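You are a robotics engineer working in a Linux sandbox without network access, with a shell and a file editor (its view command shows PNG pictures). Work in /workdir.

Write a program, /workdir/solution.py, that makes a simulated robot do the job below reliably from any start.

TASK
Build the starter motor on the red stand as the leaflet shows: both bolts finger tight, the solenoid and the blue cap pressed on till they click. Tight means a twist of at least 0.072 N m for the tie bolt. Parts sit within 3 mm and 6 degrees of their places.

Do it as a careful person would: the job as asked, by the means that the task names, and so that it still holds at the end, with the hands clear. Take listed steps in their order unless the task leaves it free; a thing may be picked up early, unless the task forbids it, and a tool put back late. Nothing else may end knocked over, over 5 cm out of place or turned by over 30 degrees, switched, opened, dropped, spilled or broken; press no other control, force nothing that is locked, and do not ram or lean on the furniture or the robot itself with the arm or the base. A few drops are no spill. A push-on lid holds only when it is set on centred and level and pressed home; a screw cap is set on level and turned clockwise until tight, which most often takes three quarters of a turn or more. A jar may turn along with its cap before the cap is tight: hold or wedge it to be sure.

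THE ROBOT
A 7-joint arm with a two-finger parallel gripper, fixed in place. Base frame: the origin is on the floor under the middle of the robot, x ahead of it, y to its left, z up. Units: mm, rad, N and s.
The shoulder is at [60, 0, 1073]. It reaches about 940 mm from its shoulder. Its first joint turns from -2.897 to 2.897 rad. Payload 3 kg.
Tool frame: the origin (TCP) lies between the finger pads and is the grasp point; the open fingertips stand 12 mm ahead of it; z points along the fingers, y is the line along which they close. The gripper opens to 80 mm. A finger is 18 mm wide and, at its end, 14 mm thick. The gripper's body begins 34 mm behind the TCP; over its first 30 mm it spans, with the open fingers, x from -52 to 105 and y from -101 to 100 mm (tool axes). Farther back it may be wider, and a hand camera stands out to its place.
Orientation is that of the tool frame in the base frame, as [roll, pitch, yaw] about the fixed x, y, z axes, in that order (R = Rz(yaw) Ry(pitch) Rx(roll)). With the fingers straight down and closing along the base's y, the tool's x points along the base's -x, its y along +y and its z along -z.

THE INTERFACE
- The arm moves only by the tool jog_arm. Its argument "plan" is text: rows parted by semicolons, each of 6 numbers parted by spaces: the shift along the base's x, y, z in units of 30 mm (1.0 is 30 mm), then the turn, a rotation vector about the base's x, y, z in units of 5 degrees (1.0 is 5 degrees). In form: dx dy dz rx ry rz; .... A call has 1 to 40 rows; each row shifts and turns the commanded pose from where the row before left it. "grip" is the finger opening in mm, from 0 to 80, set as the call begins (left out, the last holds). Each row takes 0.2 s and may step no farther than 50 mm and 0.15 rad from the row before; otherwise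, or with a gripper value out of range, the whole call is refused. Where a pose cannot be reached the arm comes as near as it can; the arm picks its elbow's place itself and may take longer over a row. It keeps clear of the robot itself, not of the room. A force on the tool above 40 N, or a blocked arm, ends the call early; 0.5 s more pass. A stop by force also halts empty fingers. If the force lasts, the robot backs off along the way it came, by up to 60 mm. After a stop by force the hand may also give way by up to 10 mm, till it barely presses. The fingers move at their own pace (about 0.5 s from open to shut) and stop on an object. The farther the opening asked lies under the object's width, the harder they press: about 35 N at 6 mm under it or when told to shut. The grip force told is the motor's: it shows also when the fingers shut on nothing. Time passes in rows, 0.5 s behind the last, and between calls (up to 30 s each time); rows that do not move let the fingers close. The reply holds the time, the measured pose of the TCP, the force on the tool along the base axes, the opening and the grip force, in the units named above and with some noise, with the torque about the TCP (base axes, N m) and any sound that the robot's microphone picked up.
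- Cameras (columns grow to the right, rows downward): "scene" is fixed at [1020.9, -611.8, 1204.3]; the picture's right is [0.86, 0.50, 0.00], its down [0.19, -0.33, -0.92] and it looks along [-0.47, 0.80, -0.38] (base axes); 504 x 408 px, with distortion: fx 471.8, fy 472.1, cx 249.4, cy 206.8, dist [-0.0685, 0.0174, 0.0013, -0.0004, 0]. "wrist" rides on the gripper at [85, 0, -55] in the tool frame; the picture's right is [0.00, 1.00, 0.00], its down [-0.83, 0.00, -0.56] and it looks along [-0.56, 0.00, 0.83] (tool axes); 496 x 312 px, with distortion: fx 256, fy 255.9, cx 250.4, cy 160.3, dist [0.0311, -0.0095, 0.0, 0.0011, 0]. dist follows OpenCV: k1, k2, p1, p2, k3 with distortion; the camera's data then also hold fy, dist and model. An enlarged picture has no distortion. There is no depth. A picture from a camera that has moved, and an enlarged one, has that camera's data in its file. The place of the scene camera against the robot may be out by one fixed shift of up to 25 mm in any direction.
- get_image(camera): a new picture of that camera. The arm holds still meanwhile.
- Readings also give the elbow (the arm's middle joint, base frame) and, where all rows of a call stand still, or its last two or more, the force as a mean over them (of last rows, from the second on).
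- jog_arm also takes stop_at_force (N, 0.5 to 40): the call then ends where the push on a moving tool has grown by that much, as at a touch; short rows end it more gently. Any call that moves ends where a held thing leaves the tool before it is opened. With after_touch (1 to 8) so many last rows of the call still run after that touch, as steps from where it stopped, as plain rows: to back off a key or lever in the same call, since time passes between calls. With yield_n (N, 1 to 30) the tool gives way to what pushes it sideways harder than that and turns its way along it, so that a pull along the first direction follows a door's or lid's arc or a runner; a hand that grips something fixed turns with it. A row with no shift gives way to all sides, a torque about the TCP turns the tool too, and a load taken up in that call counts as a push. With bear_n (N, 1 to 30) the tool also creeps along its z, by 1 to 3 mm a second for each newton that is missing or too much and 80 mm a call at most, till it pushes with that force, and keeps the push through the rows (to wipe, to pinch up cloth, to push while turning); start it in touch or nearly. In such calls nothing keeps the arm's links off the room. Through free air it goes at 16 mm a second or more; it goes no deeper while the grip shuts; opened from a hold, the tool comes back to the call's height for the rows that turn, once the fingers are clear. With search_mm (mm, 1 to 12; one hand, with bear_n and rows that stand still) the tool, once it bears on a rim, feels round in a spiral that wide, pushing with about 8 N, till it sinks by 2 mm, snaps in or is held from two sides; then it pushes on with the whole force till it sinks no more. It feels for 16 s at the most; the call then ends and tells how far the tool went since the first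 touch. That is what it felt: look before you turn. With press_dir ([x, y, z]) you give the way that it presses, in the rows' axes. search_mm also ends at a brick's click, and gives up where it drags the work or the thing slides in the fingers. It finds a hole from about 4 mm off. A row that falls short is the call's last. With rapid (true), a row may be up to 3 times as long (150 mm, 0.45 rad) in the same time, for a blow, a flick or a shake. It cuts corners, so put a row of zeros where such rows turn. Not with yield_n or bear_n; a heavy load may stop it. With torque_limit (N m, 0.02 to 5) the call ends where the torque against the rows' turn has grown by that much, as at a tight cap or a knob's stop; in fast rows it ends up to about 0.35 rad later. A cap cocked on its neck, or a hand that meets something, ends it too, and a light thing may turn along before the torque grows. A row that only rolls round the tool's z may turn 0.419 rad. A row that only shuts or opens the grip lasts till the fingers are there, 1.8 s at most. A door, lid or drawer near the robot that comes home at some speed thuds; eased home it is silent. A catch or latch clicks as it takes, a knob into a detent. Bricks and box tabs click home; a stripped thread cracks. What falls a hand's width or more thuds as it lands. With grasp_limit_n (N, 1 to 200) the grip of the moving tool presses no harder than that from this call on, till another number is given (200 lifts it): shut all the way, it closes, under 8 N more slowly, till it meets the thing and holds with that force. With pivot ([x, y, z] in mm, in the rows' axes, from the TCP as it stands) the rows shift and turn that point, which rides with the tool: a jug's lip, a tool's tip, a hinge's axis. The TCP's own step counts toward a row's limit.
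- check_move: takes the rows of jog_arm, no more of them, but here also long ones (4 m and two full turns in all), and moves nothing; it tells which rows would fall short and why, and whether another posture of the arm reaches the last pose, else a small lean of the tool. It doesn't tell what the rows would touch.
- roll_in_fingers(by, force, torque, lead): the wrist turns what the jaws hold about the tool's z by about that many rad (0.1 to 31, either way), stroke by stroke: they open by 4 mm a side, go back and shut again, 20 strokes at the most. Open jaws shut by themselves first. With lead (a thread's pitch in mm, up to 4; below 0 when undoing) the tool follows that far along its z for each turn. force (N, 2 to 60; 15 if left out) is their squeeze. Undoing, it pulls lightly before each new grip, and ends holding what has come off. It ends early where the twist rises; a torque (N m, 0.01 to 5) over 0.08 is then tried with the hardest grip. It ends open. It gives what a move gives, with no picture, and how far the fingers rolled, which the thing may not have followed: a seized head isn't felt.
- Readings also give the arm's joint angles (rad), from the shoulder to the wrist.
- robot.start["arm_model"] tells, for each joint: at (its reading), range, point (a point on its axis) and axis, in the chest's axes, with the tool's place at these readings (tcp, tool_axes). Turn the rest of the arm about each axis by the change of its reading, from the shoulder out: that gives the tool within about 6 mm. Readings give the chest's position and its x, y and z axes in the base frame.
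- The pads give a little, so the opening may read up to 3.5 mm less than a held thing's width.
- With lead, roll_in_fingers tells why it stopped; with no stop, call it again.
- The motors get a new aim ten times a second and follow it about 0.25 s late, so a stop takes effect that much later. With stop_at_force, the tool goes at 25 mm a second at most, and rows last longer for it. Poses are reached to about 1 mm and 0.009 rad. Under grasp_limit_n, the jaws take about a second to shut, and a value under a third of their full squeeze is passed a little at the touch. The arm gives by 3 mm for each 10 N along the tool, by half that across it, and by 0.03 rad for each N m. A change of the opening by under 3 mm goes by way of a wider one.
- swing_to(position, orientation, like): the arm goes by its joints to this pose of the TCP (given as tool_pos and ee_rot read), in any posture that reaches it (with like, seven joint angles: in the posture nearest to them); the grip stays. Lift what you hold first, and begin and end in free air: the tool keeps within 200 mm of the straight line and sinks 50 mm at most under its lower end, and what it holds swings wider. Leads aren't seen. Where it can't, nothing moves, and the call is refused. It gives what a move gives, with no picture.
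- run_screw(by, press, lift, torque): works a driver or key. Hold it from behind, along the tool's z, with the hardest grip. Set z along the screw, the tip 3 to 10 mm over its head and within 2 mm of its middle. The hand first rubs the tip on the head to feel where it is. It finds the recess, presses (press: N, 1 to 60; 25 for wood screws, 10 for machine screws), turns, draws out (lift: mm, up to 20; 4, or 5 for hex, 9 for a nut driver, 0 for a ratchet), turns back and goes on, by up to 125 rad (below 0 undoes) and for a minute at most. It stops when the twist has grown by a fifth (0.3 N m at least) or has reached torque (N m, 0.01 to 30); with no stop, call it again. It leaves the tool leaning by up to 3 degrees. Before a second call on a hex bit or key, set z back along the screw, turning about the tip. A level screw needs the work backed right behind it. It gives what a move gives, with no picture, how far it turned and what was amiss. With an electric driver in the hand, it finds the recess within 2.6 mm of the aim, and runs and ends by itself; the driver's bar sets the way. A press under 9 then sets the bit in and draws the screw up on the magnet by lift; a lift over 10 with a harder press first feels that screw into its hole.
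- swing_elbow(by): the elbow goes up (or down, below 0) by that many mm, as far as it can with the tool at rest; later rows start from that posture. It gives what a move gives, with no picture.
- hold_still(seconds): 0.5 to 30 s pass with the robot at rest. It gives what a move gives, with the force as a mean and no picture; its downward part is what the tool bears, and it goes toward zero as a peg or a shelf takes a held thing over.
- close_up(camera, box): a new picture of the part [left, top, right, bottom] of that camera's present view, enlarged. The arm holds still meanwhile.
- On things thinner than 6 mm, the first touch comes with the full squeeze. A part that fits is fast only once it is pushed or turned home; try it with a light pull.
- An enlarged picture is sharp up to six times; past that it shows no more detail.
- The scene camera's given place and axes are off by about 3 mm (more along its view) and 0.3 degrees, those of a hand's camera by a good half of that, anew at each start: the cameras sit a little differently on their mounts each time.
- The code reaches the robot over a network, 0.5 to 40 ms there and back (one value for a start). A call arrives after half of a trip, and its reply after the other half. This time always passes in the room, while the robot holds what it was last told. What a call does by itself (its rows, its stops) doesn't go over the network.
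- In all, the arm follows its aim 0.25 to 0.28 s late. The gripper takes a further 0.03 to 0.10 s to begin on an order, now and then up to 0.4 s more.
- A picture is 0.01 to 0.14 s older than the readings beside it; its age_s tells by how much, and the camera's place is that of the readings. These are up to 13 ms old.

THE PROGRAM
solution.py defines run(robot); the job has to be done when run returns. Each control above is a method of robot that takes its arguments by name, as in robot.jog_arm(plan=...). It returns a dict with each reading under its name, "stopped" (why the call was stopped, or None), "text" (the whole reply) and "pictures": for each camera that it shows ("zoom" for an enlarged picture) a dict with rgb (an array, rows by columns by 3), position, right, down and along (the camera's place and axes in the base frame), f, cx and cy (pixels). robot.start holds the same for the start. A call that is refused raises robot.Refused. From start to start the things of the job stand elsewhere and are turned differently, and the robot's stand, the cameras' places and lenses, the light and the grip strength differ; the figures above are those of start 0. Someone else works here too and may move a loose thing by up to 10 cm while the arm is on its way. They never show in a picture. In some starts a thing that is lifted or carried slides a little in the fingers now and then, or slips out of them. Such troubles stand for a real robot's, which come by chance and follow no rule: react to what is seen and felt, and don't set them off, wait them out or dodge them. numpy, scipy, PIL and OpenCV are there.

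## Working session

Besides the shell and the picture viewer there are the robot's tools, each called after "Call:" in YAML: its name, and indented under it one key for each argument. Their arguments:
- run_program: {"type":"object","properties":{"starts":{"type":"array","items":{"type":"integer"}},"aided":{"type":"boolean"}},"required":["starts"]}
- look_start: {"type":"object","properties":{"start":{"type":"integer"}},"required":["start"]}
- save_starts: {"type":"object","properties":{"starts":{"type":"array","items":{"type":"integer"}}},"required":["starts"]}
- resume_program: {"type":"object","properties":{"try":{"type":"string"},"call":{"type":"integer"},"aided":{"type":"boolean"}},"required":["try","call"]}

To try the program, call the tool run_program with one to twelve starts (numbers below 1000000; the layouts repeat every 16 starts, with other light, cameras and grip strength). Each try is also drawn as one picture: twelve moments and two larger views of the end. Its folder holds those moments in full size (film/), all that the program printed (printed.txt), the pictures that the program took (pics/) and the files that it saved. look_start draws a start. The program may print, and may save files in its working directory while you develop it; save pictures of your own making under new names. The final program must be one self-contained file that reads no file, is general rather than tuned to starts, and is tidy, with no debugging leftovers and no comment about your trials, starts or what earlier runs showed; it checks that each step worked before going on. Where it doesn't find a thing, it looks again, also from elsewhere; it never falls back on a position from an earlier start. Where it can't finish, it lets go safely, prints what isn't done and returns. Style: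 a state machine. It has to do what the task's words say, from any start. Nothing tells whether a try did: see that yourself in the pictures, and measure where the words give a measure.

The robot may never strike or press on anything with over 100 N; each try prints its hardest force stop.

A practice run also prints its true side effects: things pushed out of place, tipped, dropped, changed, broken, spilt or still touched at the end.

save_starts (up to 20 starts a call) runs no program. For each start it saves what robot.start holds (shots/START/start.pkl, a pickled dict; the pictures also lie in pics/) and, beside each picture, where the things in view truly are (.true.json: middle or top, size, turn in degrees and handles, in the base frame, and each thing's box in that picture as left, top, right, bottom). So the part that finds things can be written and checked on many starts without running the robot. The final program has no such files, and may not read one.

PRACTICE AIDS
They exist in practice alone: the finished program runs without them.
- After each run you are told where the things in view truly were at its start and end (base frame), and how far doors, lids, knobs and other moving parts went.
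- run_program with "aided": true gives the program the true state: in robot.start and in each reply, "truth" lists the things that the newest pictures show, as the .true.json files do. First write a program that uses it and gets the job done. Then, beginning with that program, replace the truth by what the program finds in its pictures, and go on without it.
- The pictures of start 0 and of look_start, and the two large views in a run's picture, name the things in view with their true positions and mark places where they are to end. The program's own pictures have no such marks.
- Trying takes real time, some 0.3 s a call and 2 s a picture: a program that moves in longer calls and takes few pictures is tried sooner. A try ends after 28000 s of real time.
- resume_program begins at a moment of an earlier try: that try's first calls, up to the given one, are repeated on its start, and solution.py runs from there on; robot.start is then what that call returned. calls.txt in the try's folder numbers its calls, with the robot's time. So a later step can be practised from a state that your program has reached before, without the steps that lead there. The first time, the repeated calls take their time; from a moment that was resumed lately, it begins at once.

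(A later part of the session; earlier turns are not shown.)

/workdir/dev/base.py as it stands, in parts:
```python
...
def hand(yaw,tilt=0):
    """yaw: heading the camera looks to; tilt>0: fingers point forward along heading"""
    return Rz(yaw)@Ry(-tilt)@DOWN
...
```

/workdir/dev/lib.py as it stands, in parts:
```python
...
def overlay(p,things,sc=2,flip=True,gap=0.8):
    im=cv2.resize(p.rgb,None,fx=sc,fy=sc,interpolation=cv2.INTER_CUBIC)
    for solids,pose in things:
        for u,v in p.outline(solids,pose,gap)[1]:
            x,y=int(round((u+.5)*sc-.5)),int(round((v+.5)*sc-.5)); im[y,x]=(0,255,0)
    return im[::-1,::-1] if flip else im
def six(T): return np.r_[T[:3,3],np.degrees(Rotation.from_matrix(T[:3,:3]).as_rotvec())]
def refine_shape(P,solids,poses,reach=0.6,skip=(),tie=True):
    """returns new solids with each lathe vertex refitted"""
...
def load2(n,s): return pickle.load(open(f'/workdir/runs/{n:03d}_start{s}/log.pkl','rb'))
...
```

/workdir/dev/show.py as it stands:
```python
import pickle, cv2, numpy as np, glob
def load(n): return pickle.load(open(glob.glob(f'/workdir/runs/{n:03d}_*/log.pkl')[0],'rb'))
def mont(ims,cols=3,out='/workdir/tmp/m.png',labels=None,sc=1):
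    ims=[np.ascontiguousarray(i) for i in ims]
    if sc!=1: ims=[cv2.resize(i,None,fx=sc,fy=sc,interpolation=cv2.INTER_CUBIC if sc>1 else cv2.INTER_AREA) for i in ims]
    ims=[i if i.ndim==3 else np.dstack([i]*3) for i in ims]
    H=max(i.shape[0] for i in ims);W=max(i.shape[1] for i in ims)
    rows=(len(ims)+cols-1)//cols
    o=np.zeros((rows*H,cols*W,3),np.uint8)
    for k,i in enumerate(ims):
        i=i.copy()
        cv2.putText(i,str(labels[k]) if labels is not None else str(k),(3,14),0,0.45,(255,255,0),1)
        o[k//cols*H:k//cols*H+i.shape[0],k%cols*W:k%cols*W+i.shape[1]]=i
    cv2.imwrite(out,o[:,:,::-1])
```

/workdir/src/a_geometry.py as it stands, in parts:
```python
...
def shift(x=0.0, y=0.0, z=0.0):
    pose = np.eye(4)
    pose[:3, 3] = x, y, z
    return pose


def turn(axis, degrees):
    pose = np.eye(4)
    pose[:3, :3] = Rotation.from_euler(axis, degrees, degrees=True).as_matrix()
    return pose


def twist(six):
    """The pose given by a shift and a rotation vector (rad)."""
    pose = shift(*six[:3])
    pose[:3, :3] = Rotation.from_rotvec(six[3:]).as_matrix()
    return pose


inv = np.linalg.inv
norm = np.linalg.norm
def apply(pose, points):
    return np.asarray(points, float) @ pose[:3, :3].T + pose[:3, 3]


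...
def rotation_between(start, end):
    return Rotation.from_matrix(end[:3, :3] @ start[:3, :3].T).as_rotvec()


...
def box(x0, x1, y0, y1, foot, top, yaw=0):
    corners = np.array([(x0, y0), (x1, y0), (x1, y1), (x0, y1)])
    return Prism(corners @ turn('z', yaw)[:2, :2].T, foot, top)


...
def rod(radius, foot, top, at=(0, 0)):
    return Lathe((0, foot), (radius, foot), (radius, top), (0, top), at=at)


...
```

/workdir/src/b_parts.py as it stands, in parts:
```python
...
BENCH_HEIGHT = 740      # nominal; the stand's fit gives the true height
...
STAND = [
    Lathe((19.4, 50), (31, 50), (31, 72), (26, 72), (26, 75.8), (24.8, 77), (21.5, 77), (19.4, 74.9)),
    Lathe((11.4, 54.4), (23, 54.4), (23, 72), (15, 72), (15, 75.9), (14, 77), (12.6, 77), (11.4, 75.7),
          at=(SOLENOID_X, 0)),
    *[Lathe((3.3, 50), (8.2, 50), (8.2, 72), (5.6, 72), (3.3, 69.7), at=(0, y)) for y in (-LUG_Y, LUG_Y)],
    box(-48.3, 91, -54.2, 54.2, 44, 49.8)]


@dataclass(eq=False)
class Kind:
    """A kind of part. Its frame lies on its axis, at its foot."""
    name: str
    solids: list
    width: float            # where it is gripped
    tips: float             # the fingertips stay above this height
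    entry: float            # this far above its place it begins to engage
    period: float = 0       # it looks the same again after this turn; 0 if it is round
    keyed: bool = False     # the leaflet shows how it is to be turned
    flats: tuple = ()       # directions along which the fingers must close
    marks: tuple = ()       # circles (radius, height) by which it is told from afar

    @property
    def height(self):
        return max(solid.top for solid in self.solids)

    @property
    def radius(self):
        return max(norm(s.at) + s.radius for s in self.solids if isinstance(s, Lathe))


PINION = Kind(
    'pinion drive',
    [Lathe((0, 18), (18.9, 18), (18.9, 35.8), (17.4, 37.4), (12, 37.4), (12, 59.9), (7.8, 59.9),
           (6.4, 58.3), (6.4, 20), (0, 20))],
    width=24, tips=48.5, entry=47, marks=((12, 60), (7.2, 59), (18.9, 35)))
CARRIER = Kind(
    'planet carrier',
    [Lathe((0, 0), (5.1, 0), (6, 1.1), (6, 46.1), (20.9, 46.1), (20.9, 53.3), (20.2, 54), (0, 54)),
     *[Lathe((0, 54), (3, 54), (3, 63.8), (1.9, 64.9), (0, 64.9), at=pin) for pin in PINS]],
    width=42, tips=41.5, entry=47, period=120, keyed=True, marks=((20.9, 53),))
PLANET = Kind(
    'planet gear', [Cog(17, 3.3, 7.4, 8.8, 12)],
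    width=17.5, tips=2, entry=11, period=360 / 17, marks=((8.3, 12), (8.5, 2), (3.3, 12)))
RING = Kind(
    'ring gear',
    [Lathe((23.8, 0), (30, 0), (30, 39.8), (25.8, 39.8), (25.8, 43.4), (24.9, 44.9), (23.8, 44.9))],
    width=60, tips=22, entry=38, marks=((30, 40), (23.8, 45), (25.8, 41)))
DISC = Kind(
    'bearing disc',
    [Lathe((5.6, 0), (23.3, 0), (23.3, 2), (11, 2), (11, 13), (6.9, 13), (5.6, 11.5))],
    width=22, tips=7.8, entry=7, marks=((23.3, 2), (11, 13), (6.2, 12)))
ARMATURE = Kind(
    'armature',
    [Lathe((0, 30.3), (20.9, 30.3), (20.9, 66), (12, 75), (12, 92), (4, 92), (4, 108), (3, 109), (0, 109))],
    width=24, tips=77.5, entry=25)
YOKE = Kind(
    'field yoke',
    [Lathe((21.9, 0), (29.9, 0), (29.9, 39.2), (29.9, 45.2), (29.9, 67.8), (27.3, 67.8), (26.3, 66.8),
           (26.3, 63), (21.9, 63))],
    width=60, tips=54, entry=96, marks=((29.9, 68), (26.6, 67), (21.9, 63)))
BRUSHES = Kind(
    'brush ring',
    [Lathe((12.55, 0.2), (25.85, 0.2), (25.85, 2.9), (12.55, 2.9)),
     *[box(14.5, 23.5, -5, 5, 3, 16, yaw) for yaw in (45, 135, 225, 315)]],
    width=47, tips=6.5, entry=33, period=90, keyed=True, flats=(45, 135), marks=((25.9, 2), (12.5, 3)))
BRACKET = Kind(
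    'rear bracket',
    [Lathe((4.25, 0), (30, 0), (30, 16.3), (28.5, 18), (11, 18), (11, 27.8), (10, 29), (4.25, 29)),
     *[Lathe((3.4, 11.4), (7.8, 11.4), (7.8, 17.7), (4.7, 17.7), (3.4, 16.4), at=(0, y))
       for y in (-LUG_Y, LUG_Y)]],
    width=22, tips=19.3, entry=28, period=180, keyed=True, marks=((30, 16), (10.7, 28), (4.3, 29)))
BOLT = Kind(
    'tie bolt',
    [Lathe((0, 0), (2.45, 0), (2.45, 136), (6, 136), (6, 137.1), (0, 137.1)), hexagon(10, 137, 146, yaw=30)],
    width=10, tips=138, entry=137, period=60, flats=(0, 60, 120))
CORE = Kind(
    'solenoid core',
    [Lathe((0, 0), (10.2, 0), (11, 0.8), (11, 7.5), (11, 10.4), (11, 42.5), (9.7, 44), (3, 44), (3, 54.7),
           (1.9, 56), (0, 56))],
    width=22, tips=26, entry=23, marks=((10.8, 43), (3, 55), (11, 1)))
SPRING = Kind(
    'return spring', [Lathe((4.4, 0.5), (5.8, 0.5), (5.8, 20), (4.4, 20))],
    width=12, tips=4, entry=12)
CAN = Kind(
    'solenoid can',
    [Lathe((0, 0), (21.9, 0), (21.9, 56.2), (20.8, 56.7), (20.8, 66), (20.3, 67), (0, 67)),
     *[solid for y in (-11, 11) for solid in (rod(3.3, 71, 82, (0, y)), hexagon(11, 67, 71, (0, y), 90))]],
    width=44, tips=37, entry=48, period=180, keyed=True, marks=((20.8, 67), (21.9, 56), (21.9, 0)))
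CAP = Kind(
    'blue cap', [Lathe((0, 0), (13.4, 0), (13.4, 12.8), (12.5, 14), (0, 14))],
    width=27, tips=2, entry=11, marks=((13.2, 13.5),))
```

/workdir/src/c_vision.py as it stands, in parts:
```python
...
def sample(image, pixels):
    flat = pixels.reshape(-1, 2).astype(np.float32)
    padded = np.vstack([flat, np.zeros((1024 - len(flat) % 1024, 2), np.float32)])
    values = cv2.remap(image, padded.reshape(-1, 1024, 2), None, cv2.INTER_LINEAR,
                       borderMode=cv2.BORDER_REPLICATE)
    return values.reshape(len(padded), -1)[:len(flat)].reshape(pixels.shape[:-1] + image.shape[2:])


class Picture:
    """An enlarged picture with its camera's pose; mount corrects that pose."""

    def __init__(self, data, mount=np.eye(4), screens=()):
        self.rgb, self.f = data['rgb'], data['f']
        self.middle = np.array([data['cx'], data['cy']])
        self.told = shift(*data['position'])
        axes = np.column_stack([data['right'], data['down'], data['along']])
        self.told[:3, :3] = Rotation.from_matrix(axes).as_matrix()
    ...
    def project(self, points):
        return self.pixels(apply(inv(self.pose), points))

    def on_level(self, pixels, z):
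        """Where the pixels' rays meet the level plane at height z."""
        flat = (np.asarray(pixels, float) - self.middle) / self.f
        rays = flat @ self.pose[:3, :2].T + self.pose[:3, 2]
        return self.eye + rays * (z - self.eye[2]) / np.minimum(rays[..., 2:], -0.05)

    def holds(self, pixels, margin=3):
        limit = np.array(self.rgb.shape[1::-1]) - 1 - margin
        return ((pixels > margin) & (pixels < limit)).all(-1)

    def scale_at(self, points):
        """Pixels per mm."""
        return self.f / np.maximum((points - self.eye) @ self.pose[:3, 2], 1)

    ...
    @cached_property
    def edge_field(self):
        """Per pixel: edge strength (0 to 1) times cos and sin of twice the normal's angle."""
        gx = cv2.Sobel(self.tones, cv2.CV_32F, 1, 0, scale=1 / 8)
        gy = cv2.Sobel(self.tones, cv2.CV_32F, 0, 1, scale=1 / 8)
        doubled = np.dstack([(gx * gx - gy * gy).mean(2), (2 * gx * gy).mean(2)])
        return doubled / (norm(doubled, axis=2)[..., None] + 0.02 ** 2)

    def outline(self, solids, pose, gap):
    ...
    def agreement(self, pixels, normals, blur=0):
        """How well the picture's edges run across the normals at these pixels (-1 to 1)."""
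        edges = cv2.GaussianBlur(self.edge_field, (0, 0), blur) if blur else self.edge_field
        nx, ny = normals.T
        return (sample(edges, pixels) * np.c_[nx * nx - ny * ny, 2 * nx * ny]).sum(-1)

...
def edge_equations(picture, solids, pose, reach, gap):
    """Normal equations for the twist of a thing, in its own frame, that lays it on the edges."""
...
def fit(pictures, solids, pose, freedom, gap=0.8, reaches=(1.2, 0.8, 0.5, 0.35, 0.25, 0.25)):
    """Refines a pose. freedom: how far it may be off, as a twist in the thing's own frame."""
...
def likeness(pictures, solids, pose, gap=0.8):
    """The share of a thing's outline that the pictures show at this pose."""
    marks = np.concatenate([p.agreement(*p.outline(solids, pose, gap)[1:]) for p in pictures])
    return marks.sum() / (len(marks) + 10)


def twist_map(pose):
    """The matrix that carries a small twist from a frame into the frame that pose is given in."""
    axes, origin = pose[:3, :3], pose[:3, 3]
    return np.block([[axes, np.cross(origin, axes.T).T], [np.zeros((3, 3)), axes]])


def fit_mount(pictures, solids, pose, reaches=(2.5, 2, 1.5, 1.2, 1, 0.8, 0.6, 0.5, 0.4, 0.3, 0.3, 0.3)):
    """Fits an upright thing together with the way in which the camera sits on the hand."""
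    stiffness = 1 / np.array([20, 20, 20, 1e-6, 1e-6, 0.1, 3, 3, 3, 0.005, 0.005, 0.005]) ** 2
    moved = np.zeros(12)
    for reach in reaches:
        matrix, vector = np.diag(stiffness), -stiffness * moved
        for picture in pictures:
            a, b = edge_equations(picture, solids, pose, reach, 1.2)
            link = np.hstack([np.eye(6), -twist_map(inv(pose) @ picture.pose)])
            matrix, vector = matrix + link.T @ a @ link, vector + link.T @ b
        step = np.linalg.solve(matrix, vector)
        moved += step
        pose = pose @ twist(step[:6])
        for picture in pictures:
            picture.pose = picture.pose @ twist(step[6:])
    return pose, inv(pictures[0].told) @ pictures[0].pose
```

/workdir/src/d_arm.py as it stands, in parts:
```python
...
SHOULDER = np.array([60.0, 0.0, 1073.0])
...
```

View /workdir/tmp/m.png

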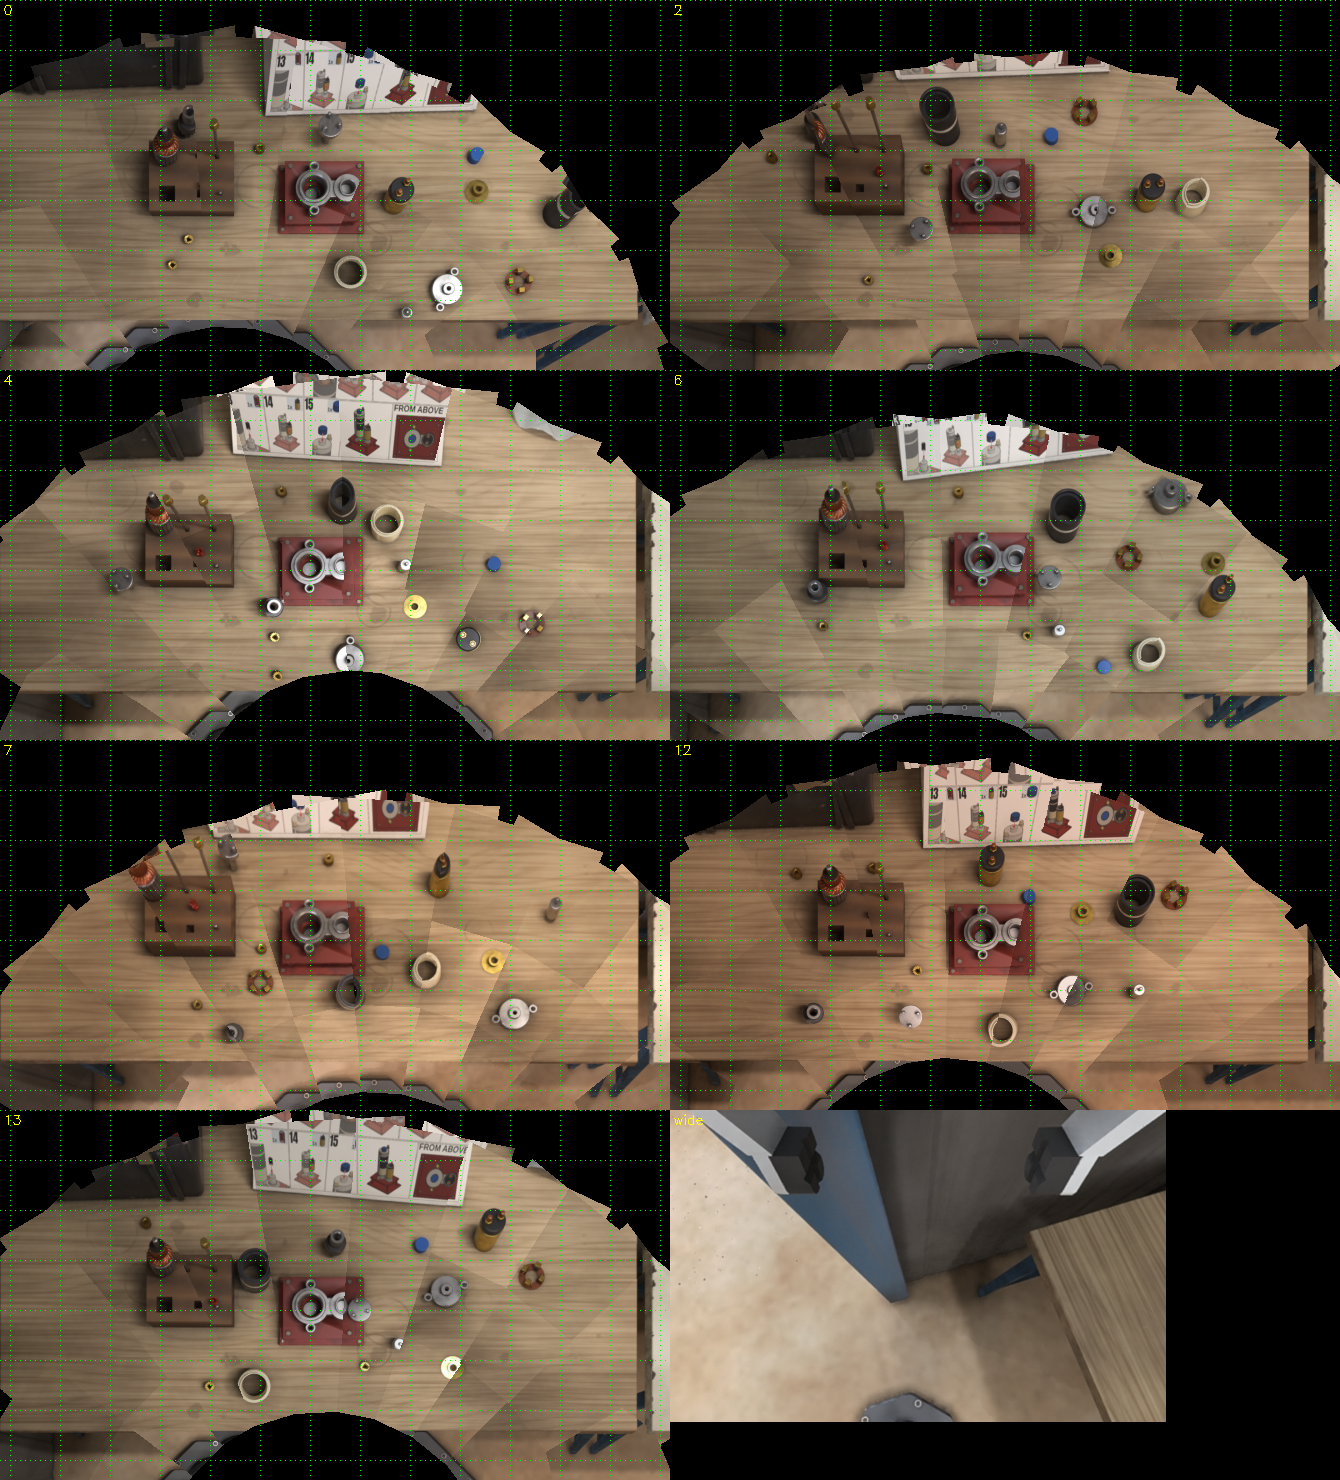

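```bash
cd /workdir/src; python3 - <<'E'
s=open('c_vision.py').read()
s=s.replace('''def twist_map(pose):''','''def search(pictures, solids, pose, span, yaws=(0,), axes=np.eye(3)[:2], gap=1.5):
    """The best pose on a grid of shifts along two base axes and of turns about the thing's own."""
    steps = np.linspace(-span, span, 21 if span > 3 else 9 if span else 1)
    shifts = np.array(list(itertools.product(steps, steps))) @ axes
    best = -np.inf, pose
    for yaw in yaws:
        trial = pose @ turn('z', yaw)
        total, count = np.zeros(len(shifts)), 10
        for picture in pictures:
            points, _, normals = picture.outline(solids, trial, gap)
            blur = picture.scale_at(pose[:3, 3]) * span / len(steps)
            pixels = picture.project(apply(trial, points) + shifts[:, None])
            total, count = total + picture.agreement(pixels, normals, blur).sum(1), count + len(points)
        if total.max() / count > best[0]:
            best = total.max() / count, shift(*shifts[total.argmax()]) @ trial
    return best[1]


def twist_map(pose):''')
s+='''class Chart:
    """A level grid of 1 mm cells on which pictures are laid."""

    def __init__(self, frame, x_range, y_range):
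        self.frame = frame @ shift(x_range[0], y_range[0])
        self.size = np.array([np.ptp(x_range), np.ptp(y_range)])

    def lay(self, picture, image):
        """The image as it falls on the grid: the patch, its valid cells and its first cell."""
        height, width = image.shape[:2]
        corners = np.array([(0, 0), (width, 0), (width, height), (0, height)], float)
        cells = apply(inv(self.frame), picture.on_level(corners, self.frame[2, 3]))[:, :2]
        low, high = (np.clip(v, -150, self.size + 150).astype(int) for v in (cells.min(0), cells.max(0)))
        lens = np.array([[picture.f, 0, picture.middle[0]], [0, picture.f, picture.middle[1]], [0, 0, 1]])
        warp = lens @ (inv(picture.pose) @ self.frame @ shift(*low))[:3, [0, 1, 3]]
        patch, valid = (cv2.warpPerspective(source, warp, tuple(np.maximum(high - low, 8)), borderMode=border,
                                            flags=cv2.INTER_LINEAR | cv2.WARP_INVERSE_MAP)
                        for source, border in ((image, cv2.BORDER_REPLICATE),
                                               (np.ones((height, width), np.float32), cv2.BORDER_CONSTANT)))
        return patch, valid, low

    def paste(self, patch, first, scale=1.0):
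        return cv2.warpAffine(patch, np.c_[np.eye(2) * scale, first], tuple(self.size))

    def circle_scores(self, pictures, circle_sets):
        """For each set of circles (radius, height): how plainly it shows around each cell."""
        sums = np.zeros((len(circle_sets), 2, *self.size[::-1]), np.float32)
        for picture in pictures:
            tones, valid, low = self.lay(picture, picture.tones)
            edges = edge_field(tones) * valid[..., None]
            eye = apply(inv(self.frame), picture.eye)
            for (total, seen), circles in zip(sums, circle_sets):
                for radius, height in circles:
                    scale = 1 - height / eye[2]
                    half = int(radius / scale) + 3
                    spots = np.arange(-half, half + 1) + 1j * np.arange(-half, half + 1)[:, None]
                    ring = np.exp(-(abs(spots) - radius / scale) ** 2)
                    ring = ring / ring.sum() * np.exp(2j * np.angle(spots))
                    score = cv2.filter2D(edges[..., 0], -1, ring.real) + cv2.filter2D(edges[..., 1], -1, ring.imag)
                    weight = cv2.blur(valid, ring.shape, borderType=cv2.BORDER_CONSTANT) ** 4
                    first = eye[:2] + (low - eye[:2]) * scale
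                    total += self.paste(score * weight, first, scale)
                    seen += self.paste(weight, first, scale)
        return [total / (seen + 0.3 * len(circles)) for (total, seen), circles in zip(sums, circle_sets)]

    def peaks(self, score, count):
        """The poses of the highest peaks, with their scores."""
        score, found = score.copy(), []
        for _ in range(count):
            _, value, _, cell = cv2.minMaxLoc(score)
            found.append((value, self.frame @ shift(*cell)))
            cv2.circle(score, cell, 14, -1, -1)
        return found


def red_patches(picture):
    """Places within reach, at the stand's height, where the picture shows red; the largest first."""
    red, green, blue = np.moveaxis(picture.tones, 2, 0)
    redness = (red - green) - 1.2 * (green - blue)
    mask = (redness > np.median(redness) + 0.25).astype(np.uint8)
    _, _, stats, middles = cv2.connectedComponentsWithStats(cv2.morphologyEx(mask, cv2.MORPH_CLOSE, np.ones((5, 5))))
    places = picture.on_level(middles[1:], BENCH_HEIGHT + 35)
    areas = stats[1:, cv2.CC_STAT_AREA] / picture.scale_at(places) ** 2
    return [places[i] for i in np.argsort(-areas)
            if 2000 < areas[i] < 35000 and 300 < norm((places[i] - SHOULDER)[:2]) < 820]


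'''
s=s.replace('''        """Per pixel: edge strength (0 to 1) times cos and sin of twice the normal's angle."""
        gx = cv2.Sobel(self.tones, cv2.CV_32F, 1, 0, scale=1 / 8)
        gy = cv2.Sobel(self.tones, cv2.CV_32F, 0, 1, scale=1 / 8)
        doubled = np.dstack([(gx * gx - gy * gy).mean(2), (2 * gx * gy).mean(2)])
        return doubled / (norm(doubled, axis=2)[..., None] + 0.02 ** 2)
''','''        return edge_field(self.tones)
''').replace('def edge_field(self)','def edges(self)').replace('self.edge_field','self.edges')
s=s.replace('''class Picture:''','''def edge_field(tones):
    """Per pixel: the edge's strength (0 to 1) times the cos and sin of twice its normal's angle."""
    gx = cv2.Sobel(tones, cv2.CV_32F, 1, 0, scale=1 / 8)
    gy = cv2.Sobel(tones, cv2.CV_32F, 0, 1, scale=1 / 8)
    mean = np.full(3, 1 / 3, np.float32)
    cos, sin = (gx * gx - gy * gy) @ mean, (2 * gx * gy) @ mean
    return np.dstack([cos, sin]) / (np.hypot(cos, sin)[..., None] + 0.02 ** 2)


class Picture:''')
open('c_vision.py','w').write(s)
s=open('b_parts.py').read()
s=s.replace("tips=77.5, entry=25)","tips=77.5, entry=25, marks=((20.9, 66), (12, 92), (3.7, 108)), rests_at=27)")
s=s.replace("period=60, flats=(0, 60, 120))","period=60, flats=(0, 60, 120), marks=((6, 136), (5.3, 146)), rests_at=5)")
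s=s.replace("tips=4, entry=12)","tips=4, entry=12, marks=((5.8, 20), (5.8, 10), (5.8, 1)), rests_at=52)")
s=s.replace("told from afar\n","told from afar\n    rests_at: float = 0     # the height of its foot while it waits in the wooden block\n")
s=s.rstrip()+'''
KINDS = (PINION, CARRIER, PLANET, RING, DISC, ARMATURE, YOKE, BRUSHES, BRACKET, BOLT, CORE, SPRING, CAN, CAP)


'''
open('b_parts.py','w').write(s)
E
cd ../dev; cat > t_stand.py <<'E'
from lib import *
import json
for s in range(16):
    d=pickle.load(open(f'../shots/{s}/start.pkl','rb'))
    t=json.load(open(f'../shots/{s}/pics/000_scene.true.json'))['things']
    b=[x for x in t if x['name']=='tie bolt']; c=np.mean([x['centre'] for x in b],0)
    S=shift(c[0],c[1],740)@turn('z',b[0]['yaw'])@shift(205,-65.5,0)
    print(s,[apply(inv(S),q)[:2].round() for q in red_patches(Picture(d['pictures']['scene']))],[apply(inv(S),q)[:2].round() for q in red_patches(Picture(d['pictures']['wrist']))])
for s in (0,2,3,4,6,7,12,13):
    D=load2(8,s); P=[Picture(p) for p in D['log'] if p['tag']=='cal']; t0=time.time()
    ch=Chart(shift(*D['S'][:3,3]),(-130,130),(-130,130))
    sc=ch.circle_scores(P[:1],[((31,72),(26,75),(19.4,75)),((23,72),(15,75),(11.4,76))])
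    pk=[ch.peaks(x,2) for x in sc]
    a,b=pk[0][0][1][:3,3],pk[1][0][1][:3,3]
    T=shift(*a)@turn('z',np.degrees(np.arctan2(*(b-a)[1::-1])))
    T2,M=fit_mount(P,STAND,T)
    print(s,np.round([q[0] for p in pk for q in p],2),norm(a-b).round(1),six(inv(D['S'])@T2)[[0,1,2,5]],six(M),likeness(P,STAND,T2).round(2),round(time.time()-t0,1))
    pickle.dump((T2,M),open(f'cal8_{s}.pkl','wb'))
E
python3 t_stand.py
cat > t_survey.py <<'E'
from lib import *
NM={'armature':'rewound armature','blue cap':'dust cap'}
for s in (0,2,3,4,6,7,12,13):
    D=load2(8,s); S,M=pickle.load(open(f'cal8_{s}.pkl','rb')); P=[Picture(p,M) for p in D['log'] if p['tag']=='survey']; t0=time.time()
    ch=Chart(S,(-520,660),(-260,340))
    sc=ch.circle_scores(P,[[(r,z+k.rests_at) for r,z in k.marks] for k in KINDS])
    txt=''
    for k,x in zip(KINDS,sc):
        tr=[t['centre'][:2] for t in D['truth'] if t['name']==NM.get(k.name,k.name)]
        txt+=' |'+k.name.split()[-1][:4]
        for v,T in ch.peaks(x,{PLANET:5,BOLT:3}.get(k,2)):
            txt+=(' *' if any(norm(T[:2,3]-t)<6 for t in tr) else ' ')+str(int(v*100))
    print(s,round(time.time()-t0),txt)
E
python3 t_survey.py
```

```text
0 [array([ 53., -37.])] [array([ 59., -41.])]
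1 [array([  8., -10.])] [array([ 36., -55.])]
2 [array([ 61., -15.])] [array([ 93., -51.])]
3 [array([-8., -3.])] [array([ -5., -30.])]
4 [array([ -7., -21.]), array([229., 266.])] [array([210., 246.]), array([ 96., -50.])]
5 [array([ 64., -42.]), array([168., 237.])] [array([ 82., -34.]), array([182., 246.])]
6 [array([-17., -25.])] []
7 [array([-13., -35.])] [array([ 10., -33.])]
8 [array([ 42., -34.])] [array([-12., -28.])]
9 [array([  3., -23.])] [array([ 16., -18.])]
10 [array([28., -9.])] [array([-14., -28.])]
11 [array([81., -9.]), array([180., 252.])] [array([69.,  6.]), array([199., 233.])]
12 [array([52., -6.])] [array([ 33., -41.])]
13 [array([ 43., -40.]), array([227., 256.])] [array([ 68., -46.])]
14 [array([ -2., -17.])] [array([  1., -32.])]
15 [array([-13., -44.])] [array([ 39., -53.])]
0 [0.58 0.32 0.6  0.45] 55.2 [ 0.78 -0.23  0.32  0.05] [ 0.53 -0.99  0.48 -0.08 -0.11 -0.03] 0.74 3.6
2 [0.59 0.29 0.61 0.46] 55.9 [ 1.54  0.22 -0.09 -0.08] [-0.05 -0.93  2.01  0.05  0.05  0.06] 0.74 3.1
3 [0.59 0.3  0.61 0.49] 57.3 [-0.7  -0.87 -1.21  0.04] [-0.26 -3.14  4.62 -0.44 -0.18 -0.14] 0.74 3.3
4 [0.61 0.3  0.6  0.47] 55.2 [ 0.3  -2.88 -0.75 -0.03] [ 0.01 -0.99 -1.48 -0.25 -0.09 -0.15] 0.52 3.0
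6 [0.58 0.32 0.6  0.49] 56.0 [ 1.76 -2.82 -0.38  0.14] [-0.46  0.22  0.83 -0.01  0.07 -0.13] 0.54 2.9
7 [0.59 0.3  0.57 0.47] 56.6 [ 2.84 -2.28 -0.38 -0.15] [ 0.34 -1.33  1.08 -0.25 -0.01 -0.03] 0.53 2.9
12 [0.59 0.32 0.61 0.48] 57.0 [ 1.16 -0.88 -0.09  0.34] [ 0.09 -0.93  2.44 -0.13  0.17 -0.14] 0.59 3.1
13 [0.59 0.34 0.57 0.48] 55.2 [ 0.86 -0.41 -0.1  -0.07] [-0.32  1.34 -1.1  -0.02 -0.03 -0.07] 0.71 3.1
0 15  |driv *54 43 |carr 62 58 |gear 58 *57 *57 *47 45 |gear *58 50 |disc *69 41 |arma *43 36 |yoke 52 41 |ring 51 44 |brac *69 32 |bolt 69 56 47 |core *47 32 |spri *44 42 |can *46 41 |cap 82 61
2 13  |driv 48 29 |carr 71 *61 |gear *54 52 51 49 *47 |gear *72 54 |disc *65 35 |arma *42 29 |yoke *66 56 |ring *52 42 |brac *69 32 |bolt 52 *47 43 |core *48 31 |spri 40 35 |can *46 38 |cap *80 61
3 15  |driv *53 45 |carr 75 74 |gear *56 *55 *50 47 45 |gear *55 55 |disc *69 38 |arma *52 32 |yoke *61 55 |ring 49 40 |brac *52 32 |bolt 51 48 45 |core *38 29 |spri 41 39 |can *59 48 |cap 80 54
4 18  |driv *70 53 |carr 70 66 |gear *61 *56 *54 49 47 |gear *56 55 |disc *62 40 |arma *47 35 |yoke *69 57 |ring *47 38 |brac *63 33 |bolt 70 52 50 |core *41 34 |spri 62 60 |can *62 50 |cap 81 63
6 17  |driv *54 43 |carr *66 63 |gear *58 *56 *55 49 42 |gear *69 48 |disc *69 40 |arma *47 25 |yoke *57 48 |ring *54 50 |brac *59 32 |bolt 53 43 43 |core *43 40 |spri 40 38 |can *56 41 |cap 84 61
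7 16  |driv *74 44 |carr 71 58 |gear *58 *57 *53 52 47 |gear 60 *58 |disc *63 43 |arma *34 33 |yoke *67 54 |ring *61 48 |brac *67 34 |bolt 50 46 45 |core *52 33 |spri 63 34 |can *57 53 |cap 84 61
12 16  |driv *71 44 |carr 63 59 |gear *51 51 *50 48 47 |gear *67 57 |disc *70 36 |arma *46 34 |yoke *70 52 |ring 45 *42 |brac *62 34 |bolt 61 53 50 |core *45 36 |spri 64 49 |can *46 45 |cap *86 60
13 16  |driv *63 53 |carr 65 *63 |gear *60 *59 54 46 46 |gear *73 55 |disc *62 37 |arma *49 36 |yoke *62 56 |ring *59 41 |brac *65 36 |bolt 72 50 *46 |core *45 33 |spri 65 *48 |can 51 49 |cap *87 59
```

```bash
cd /workdir/src; python3 - <<'E'
s=open('c_vision.py').read()
i=s.index('def fit_mount'); j=s.index('class Chart')
s=s[:i]+'''def fit_mount(pictures, solids, pose):
    """Fits an upright thing together with the way in which the camera sits on the hand."""
    stiffness = 1 / np.array([20, 20, 20, 1e-6, 1e-6, 0.1, 3, 3, 3, 0.005, 0.005, 0.005]) ** 2
    moved = np.zeros(12)
    for span in (10, 3, 0, 0, 0):
        matrix, vector = np.diag(stiffness), -stiffness * moved
        for picture in pictures:
            own = pose
            if span:
                own = search([picture], solids, pose, span, axes=picture.pose[:3, :2].T, gap=3)
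                own = fit([picture], solids, own, (3, 3, 3, 0, 0, 0.03), 2, (1.2, 0.7, 0.4))
            a, b = edge_equations(picture, solids, own, 0.3, 1.2)
            apart = inv(pose) @ own
            b = b + a @ np.r_[apart[:3, 3], rotation_between(np.eye(4), apart)]
            link = np.hstack([np.eye(6), -twist_map(inv(pose) @ picture.pose)])
            matrix, vector = matrix + link.T @ a @ link, vector + link.T @ b
        step = np.linalg.solve(matrix, vector)
        moved += step
        pose = pose @ twist(step[:6])
        for picture in pictures:
            picture.pose = picture.pose @ twist(step[6:])
    return pose, inv(pictures[0].told) @ pictures[0].pose


'''+s[j:]
open('c_vision.py','w').write(s)
E
cd ../dev; sed -i 's/for s in range(16):/for s in range(0):/' t_stand.py; python3 t_stand.py
python3 - <<'E'
from lib import *
S,M=pickle.load(open('cal6b.pkl','rb'))
P=[Picture(p,M) for p in load(5)+load(6) if p['tag'] in('tie bolt','rewound armature','return spring','planet carrier','housing')]; Ts=[S]*len(P)
for s in (0,3,4,12,13):
    D=load2(8,s); S,M=pickle.load(open(f'cal8_{s}.pkl','rb')); Q=[Picture(p,M) for p in D['log'] if p['tag'] in('survey','cal')]; P+=Q; Ts+=[S]*len(Q)
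B=[box(-321,-151,-30,86,0,52),box(-298,-272,-17,9,51.9,52.1),box(-229,-215,-11,3,51.9,52.1),box(-232,-226,61,67,51.9,52.1),box(-184,-178,61,67,51.9,52.1),box(-62,105,-68,68,0,6)]
for p,T in zip(P,Ts): p.screens=[(STAND,T)]
for re in (3,2,1.5,1,1,0.6,0.6):
    _,info=refine_shape(P,B,Ts,re)
    import re as RE
    N=[]
    for b,t in zip(B,info):
        v=[float(x) for x in RE.findall(r'\] (-?[\d.]+) z',t)]; N.append(box(-v[3],v[1],-v[0],v[2],b.foot,b.top))
    B=N
print('\n'.join(info))
k=np.argsort([-len(p.outline(B[:1],T,3)[0]) for p,T in zip(P,Ts)])[:2]
mont([overlay(P[i],[(B,Ts[i])],1.4,gap=2) for i in k],2)
E
```

```text
0 [0.58 0.32 0.6  0.45] 55.2 [ 0.78 -0.23  0.25  0.06] [ 0.52 -0.98  0.52 -0.07 -0.11 -0.03] 0.74 2.6
2 [0.59 0.29 0.61 0.46] 55.9 [ 1.54  0.24 -0.17 -0.1 ] [-0.06 -0.91  2.05  0.07  0.05  0.08] 0.73 2.5
3 [0.59 0.3  0.61 0.49] 57.3 [-0.43 -0.98 -1.55  0.04] [-0.49 -3.25  4.68 -0.39 -0.18 -0.11] 0.75 2.8
4 [0.61 0.3  0.6  0.47] 55.2 [-0.32 -0.44  0.45  0.04] [ 0.18  2.   -0.92 -0.15 -0.07 -0.17] 0.74 2.9
6 [0.58 0.32 0.6  0.49] 56.0 [ 0.11 -1.08 -0.28  0.08] [ 1.4   1.77  1.75  0.11  0.06 -0.09] 0.73 2.8
7 [0.59 0.3  0.57 0.47] 56.6 [ 1.16 -0.91  0.21 -0.11] [ 1.43  0.5   1.9  -0.17  0.05 -0.03] 0.7 2.7
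12 [0.59 0.32 0.61 0.48] 57.0 [-0.2  -0.5   0.13  0.2 ] [ 1.39 -0.59  2.64 -0.11  0.18 -0.06] 0.75 2.7
13 [0.59 0.34 0.57 0.48] 55.2 [ 0.88 -0.34 -0.23 -0.04] [-0.31  1.39 -0.86  0.01 -0.04 -0.09] 0.71 2.8
 n[ 0. -1.] 31.60 z51.84 (0.8) n[ 1. -0.] -153.25 z51.95 (0.7) n[0. 1.] 85.03 z52.01 (-0.0) n[-1. -0.] 320.49 z52.09 (0.1)
 n[ 0. -1.] 15.47 z52.09 (0.9) n[ 1. -0.] -271.22 z51.86 (1.0) n[0. 1.] 9.61 z52.31 (0.4) n[-1. -0.] 298.87 z51.93 (0.9)
 n[ 0. -1.] 8.69 z51.82 (0.9) n[ 1. -0.] -217.95 z52.08 (0.9) n[0. 1.] 5.25 z51.83 (0.8) n[-1. -0.] 229.49 z52.15 (-0.0)
 n[ 0. -1.] -60.56 z51.88 (0.7) n[ 1. -0.] -227.43 z51.88 (0.7) n[0. 1.] 67.88 z52.10 (0.0) n[-1. -0.] 233.24 z52.11 (0.1)
 n[ 0. -1.] -60.86 z51.89 (0.6) n[ 1. -0.] -179.42 z52.16 (0.7) n[0. 1.] 68.44 z51.94 (0.0) n[-1. -0.] 185.18 z52.15 (0.2)
 n[ 0. -1.] 68.10 z5.60 (0.9) n[ 1. -0.] 105.98 z5.42 (0.7) n[0. 1.] 67.33 z6.02 (0.8) n[-1. -0.] 63.23 z6.03 (0.8)
```

View /workdir/tmp/m.png

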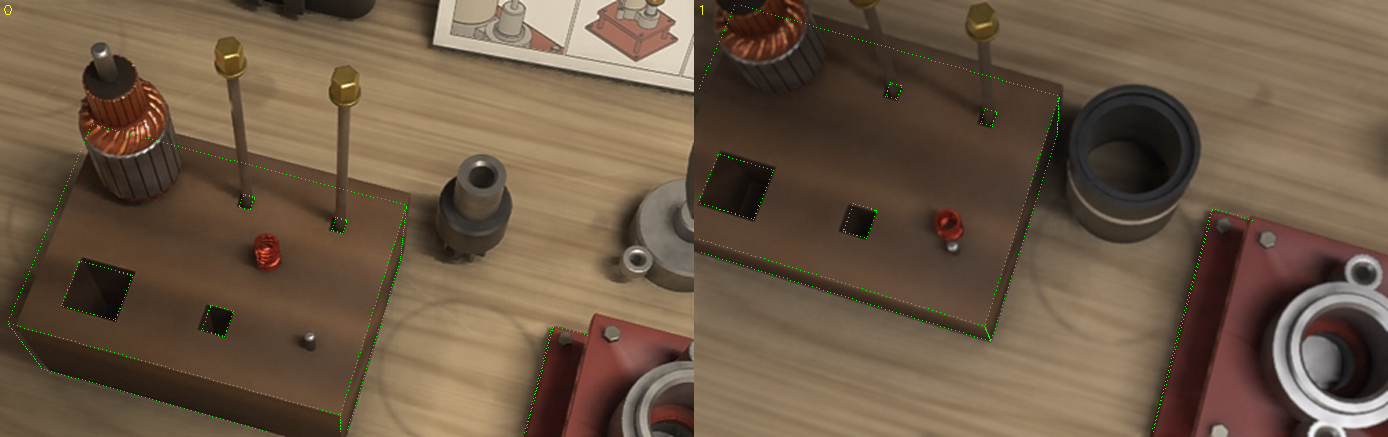

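```bash
cd /workdir/src; python3 - <<'E'
s=open('b_parts.py').read()
s=s.replace('''    box(-48.3, 91, -54.2, 54.2, 44, 49.8)]
''','''    box(-48.3, 91, -54.2, 54.2, 44, 49.8)]
STAND_FOOT = box(-63.2, 106, -68, 68, 0, 6)

# The wooden block's frame: on the bench under the armature's hole.
BOLT_HOLES = (54, 102)
BLOCK = [box(-38, 131.8, -96, 27, 0, 52), box(-13.8, 13.8, -80, -52.4, 51.9, 52.1),
         box(53, 67, -73, -59, 51.9, 52.1), rod(3, 52, 64, (102, -66))]
''')
s=s.rstrip()+'''


@dataclass(eq=False)
class Thing:
    kind: Kind
    pose: np.ndarray
    score: float = 0.0

    @property
    def middle(self):
        return apply(self.pose, (0, 0, self.kind.height / 2))

    def bounds(self, margin):
        """Points around the thing, that far off it."""
        a = np.arange(12) * np.pi / 6
        ring = np.c_[np.cos(a), np.sin(a), 0 * a] * (self.kind.radius + margin)
        return apply(self.pose, np.vstack([ring - (0, 0, margin / 2), ring + (0, 0, self.kind.height + margin / 2)]))


'''
open('b_parts.py','w').write(s)
s=open('c_vision.py').read()
s=s.replace('''def twist_map(pose):''','''def find_upright(pictures, kind, pose, span, gap=0.8):
    """The part of this kind that stands within span of the pose, however it is turned."""
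    yaws = np.arange(0, kind.period or 1, 3.0)
    if isinstance(kind.solids[0], Cog):
        pose = search(pictures, kind.solids, pose, span, yaws[::2])
    else:
        pose = search(pictures, kind.solids[:1], pose, span, gap=2 * gap)
    if span > 5:
        pose = search(pictures, kind.solids[:1], pose, span / 5, gap=2 * gap)
    if kind.period:
        pose = search(pictures, kind.solids, pose, 0.6, yaws, gap=3 * gap)
    pose = fit(pictures, kind.solids, pose, (2, 2, 0, 0, 0, 0.05 * bool(kind.period)), gap, (0.7, 0.4, 0.25))
    return Thing(kind, pose, likeness(pictures, kind.solids, pose, gap))


def twist_map(pose):''')
open('c_vision.py','w').write(s)
E
cd ../dev; cat > t_survey.py <<'E'
from lib import *
NM={'armature':'rewound armature','blue cap':'dust cap'}
def tint(pictures,t):
    out=[]
    for p in pictures:
        s=t.kind.solids[0]
        pts=np.vstack([np.c_[0.85*r*np.cos(np.arange(12)*np.pi/6),0.85*r*np.sin(np.arange(12)*np.pi/6),np.full(12,z)] for r,z in s.section if r>0.5*s.radius])
        px=p.project(apply(t.pose,pts))
        out.append(np.median(sample(p.tones,px),0)-np.median(p.tones[::4,::4].reshape(-1,3),0))
    r,g,b=np.median(out,0); return np.array([g,r-g,g-b])
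R=[]
for s in (0,2,3,4,6,7,12,13):
    D=load2(8,s); S,M=pickle.load(open(f'cal8_{s}.pkl','rb')); P=[Picture(p,M) for p in D['log'] if p['tag']=='survey']; t0=time.time()
    ch=Chart(S,(-520,660),(-260,340)); K=[k for k in KINDS if not k.rests_at]
    B=S@shift(-285,64.3)
    for p in P: p.screens=[(STAND,S),(BLOCK[:1],B)]
    sc=ch.circle_scores(P,[[(r,z+k.rests_at) for r,z in k.marks] for k in K])
    txt=''
    for k,x in zip(K,sc):
        tr=[t['centre'][:2] for t in D['truth'] if t['name']==NM.get(k.name,k.name)]
        x[260-54:260+54,520-48:520+91]=0
        txt+=' |'+k.name.split()[-1][:4]; C=[]
        for v,T in ch.peaks(x,{PLANET:9}.get(k,5)):
            Q=[p for p in P if p.holds(p.project(apply(T,(0,0,k.height/2))),10)]
            if not Q: continue
            t=find_upright(Q,k,T,2,1.5); ok=any(norm(T[:2,3]-t_)<6 for t_ in tr); C.append((t.score,v,ok)); R.append((k.name,ok,t.score,v,tint(Q,t),s))
        txt+=''.join((' *' if ok else ' ')+str(int(a*100)) for a,v,ok in sorted(C)[::-1][:{PLANET:5}.get(k,2)])
    print(s,round(time.time()-t0),txt)
for k in K:
    X=np.array([r[4] for r in R if r[0]==k.name and r[1]]); print(k.name,X.min(0),X.max(0))
E
python3 t_survey.py
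```

```text
0 53  |driv *66 36 |carr *53 43 |gear *28 *25 17 16 16 |gear *75 55 |disc *81 29 |yoke 49 28 |ring 27 20 |brac *82 18 |core *66 33 |can *76 38 |cap 90 58
2 44  |driv 26 24 |carr *58 42 |gear *20 17 *17 15 *15 |gear *77 47 |disc *78 34 |yoke *78 37 |ring *67 24 |brac *79 18 |core *68 27 |can *80 28 |cap *90 58
3 42  |driv *71 38 |carr *69 52 |gear *25 *22 *19 17 16 |gear *74 61 |disc *86 32 |yoke *80 57 |ring *56 27 |brac *65 33 |core *59 25 |can *76 36 |cap 90 52
4 52  |driv *77 33 |carr *54 53 |gear *24 *22 *22 20 15 |gear *69 51 |disc *74 31 |yoke *72 43 |ring *52 25 |brac *79 27 |core *59 38 |can *72 31 |cap 88 51
6 40  |driv *72 36 |carr *66 41 |gear *23 *21 *18 17 15 |gear *73 50 |disc *83 42 |yoke *77 48 |ring *62 28 |brac *63 23 |core *60 30 |can *77 34 |cap 92 52
7 41  |driv *78 35 |carr *50 38 |gear 20 *17 16 *15 *15 |gear *68 63 |disc *76 45 |yoke *67 48 |ring *58 27 |brac *81 33 |core *59 46 |can *74 45 |cap 89 53
12 48  |driv *81 40 |carr *62 39 |gear *24 *18 17 16 *15 |gear *74 55 |disc *80 27 |yoke *83 49 |ring *67 25 |brac *76 22 |core *65 43 |can *75 33 |cap *90 50
13 45  |driv *71 41 |carr *67 48 |gear *25 *23 20 19 16 |gear *75 50 |disc *79 41 |yoke *69 50 |ring *63 24 |brac *77 24 |core *65 30 |can *75 37 |cap *91 53
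pinion drive [-0.63 -0.13 -0.19] [-0.13 -0.06 -0.02]
planet carrier [-0.36 -0.14 -0.2 ] [ 0.31 -0.06 -0.14]
planet gear [-0.5  -0.11  0.17] [0.44 0.09 0.36]
ring gear [-0.3  -0.08 -0.02] [ 0.01 -0.01  0.04]
bearing disc [-0.33 -0.11  0.08] [0.46 0.03 0.33]
field yoke [-0.95 -0.17 -0.17] [-0.49 -0.05 -0.11]
brush ring [-0.7   0.08 -0.07] [-0.29  0.25  0.15]
rear bracket [-0.3  -0.16 -0.19] [ 0.49 -0.09 -0.14]
solenoid core [-0.36 -0.12 -0.19] [ 0.11 -0.02  0.04]
solenoid can [-0.87 -0.13 -0.24] [-0.36 -0.07 -0.06]
blue cap [-0.34 -0.49 -0.61] [-0.26 -0.47 -0.58]
```

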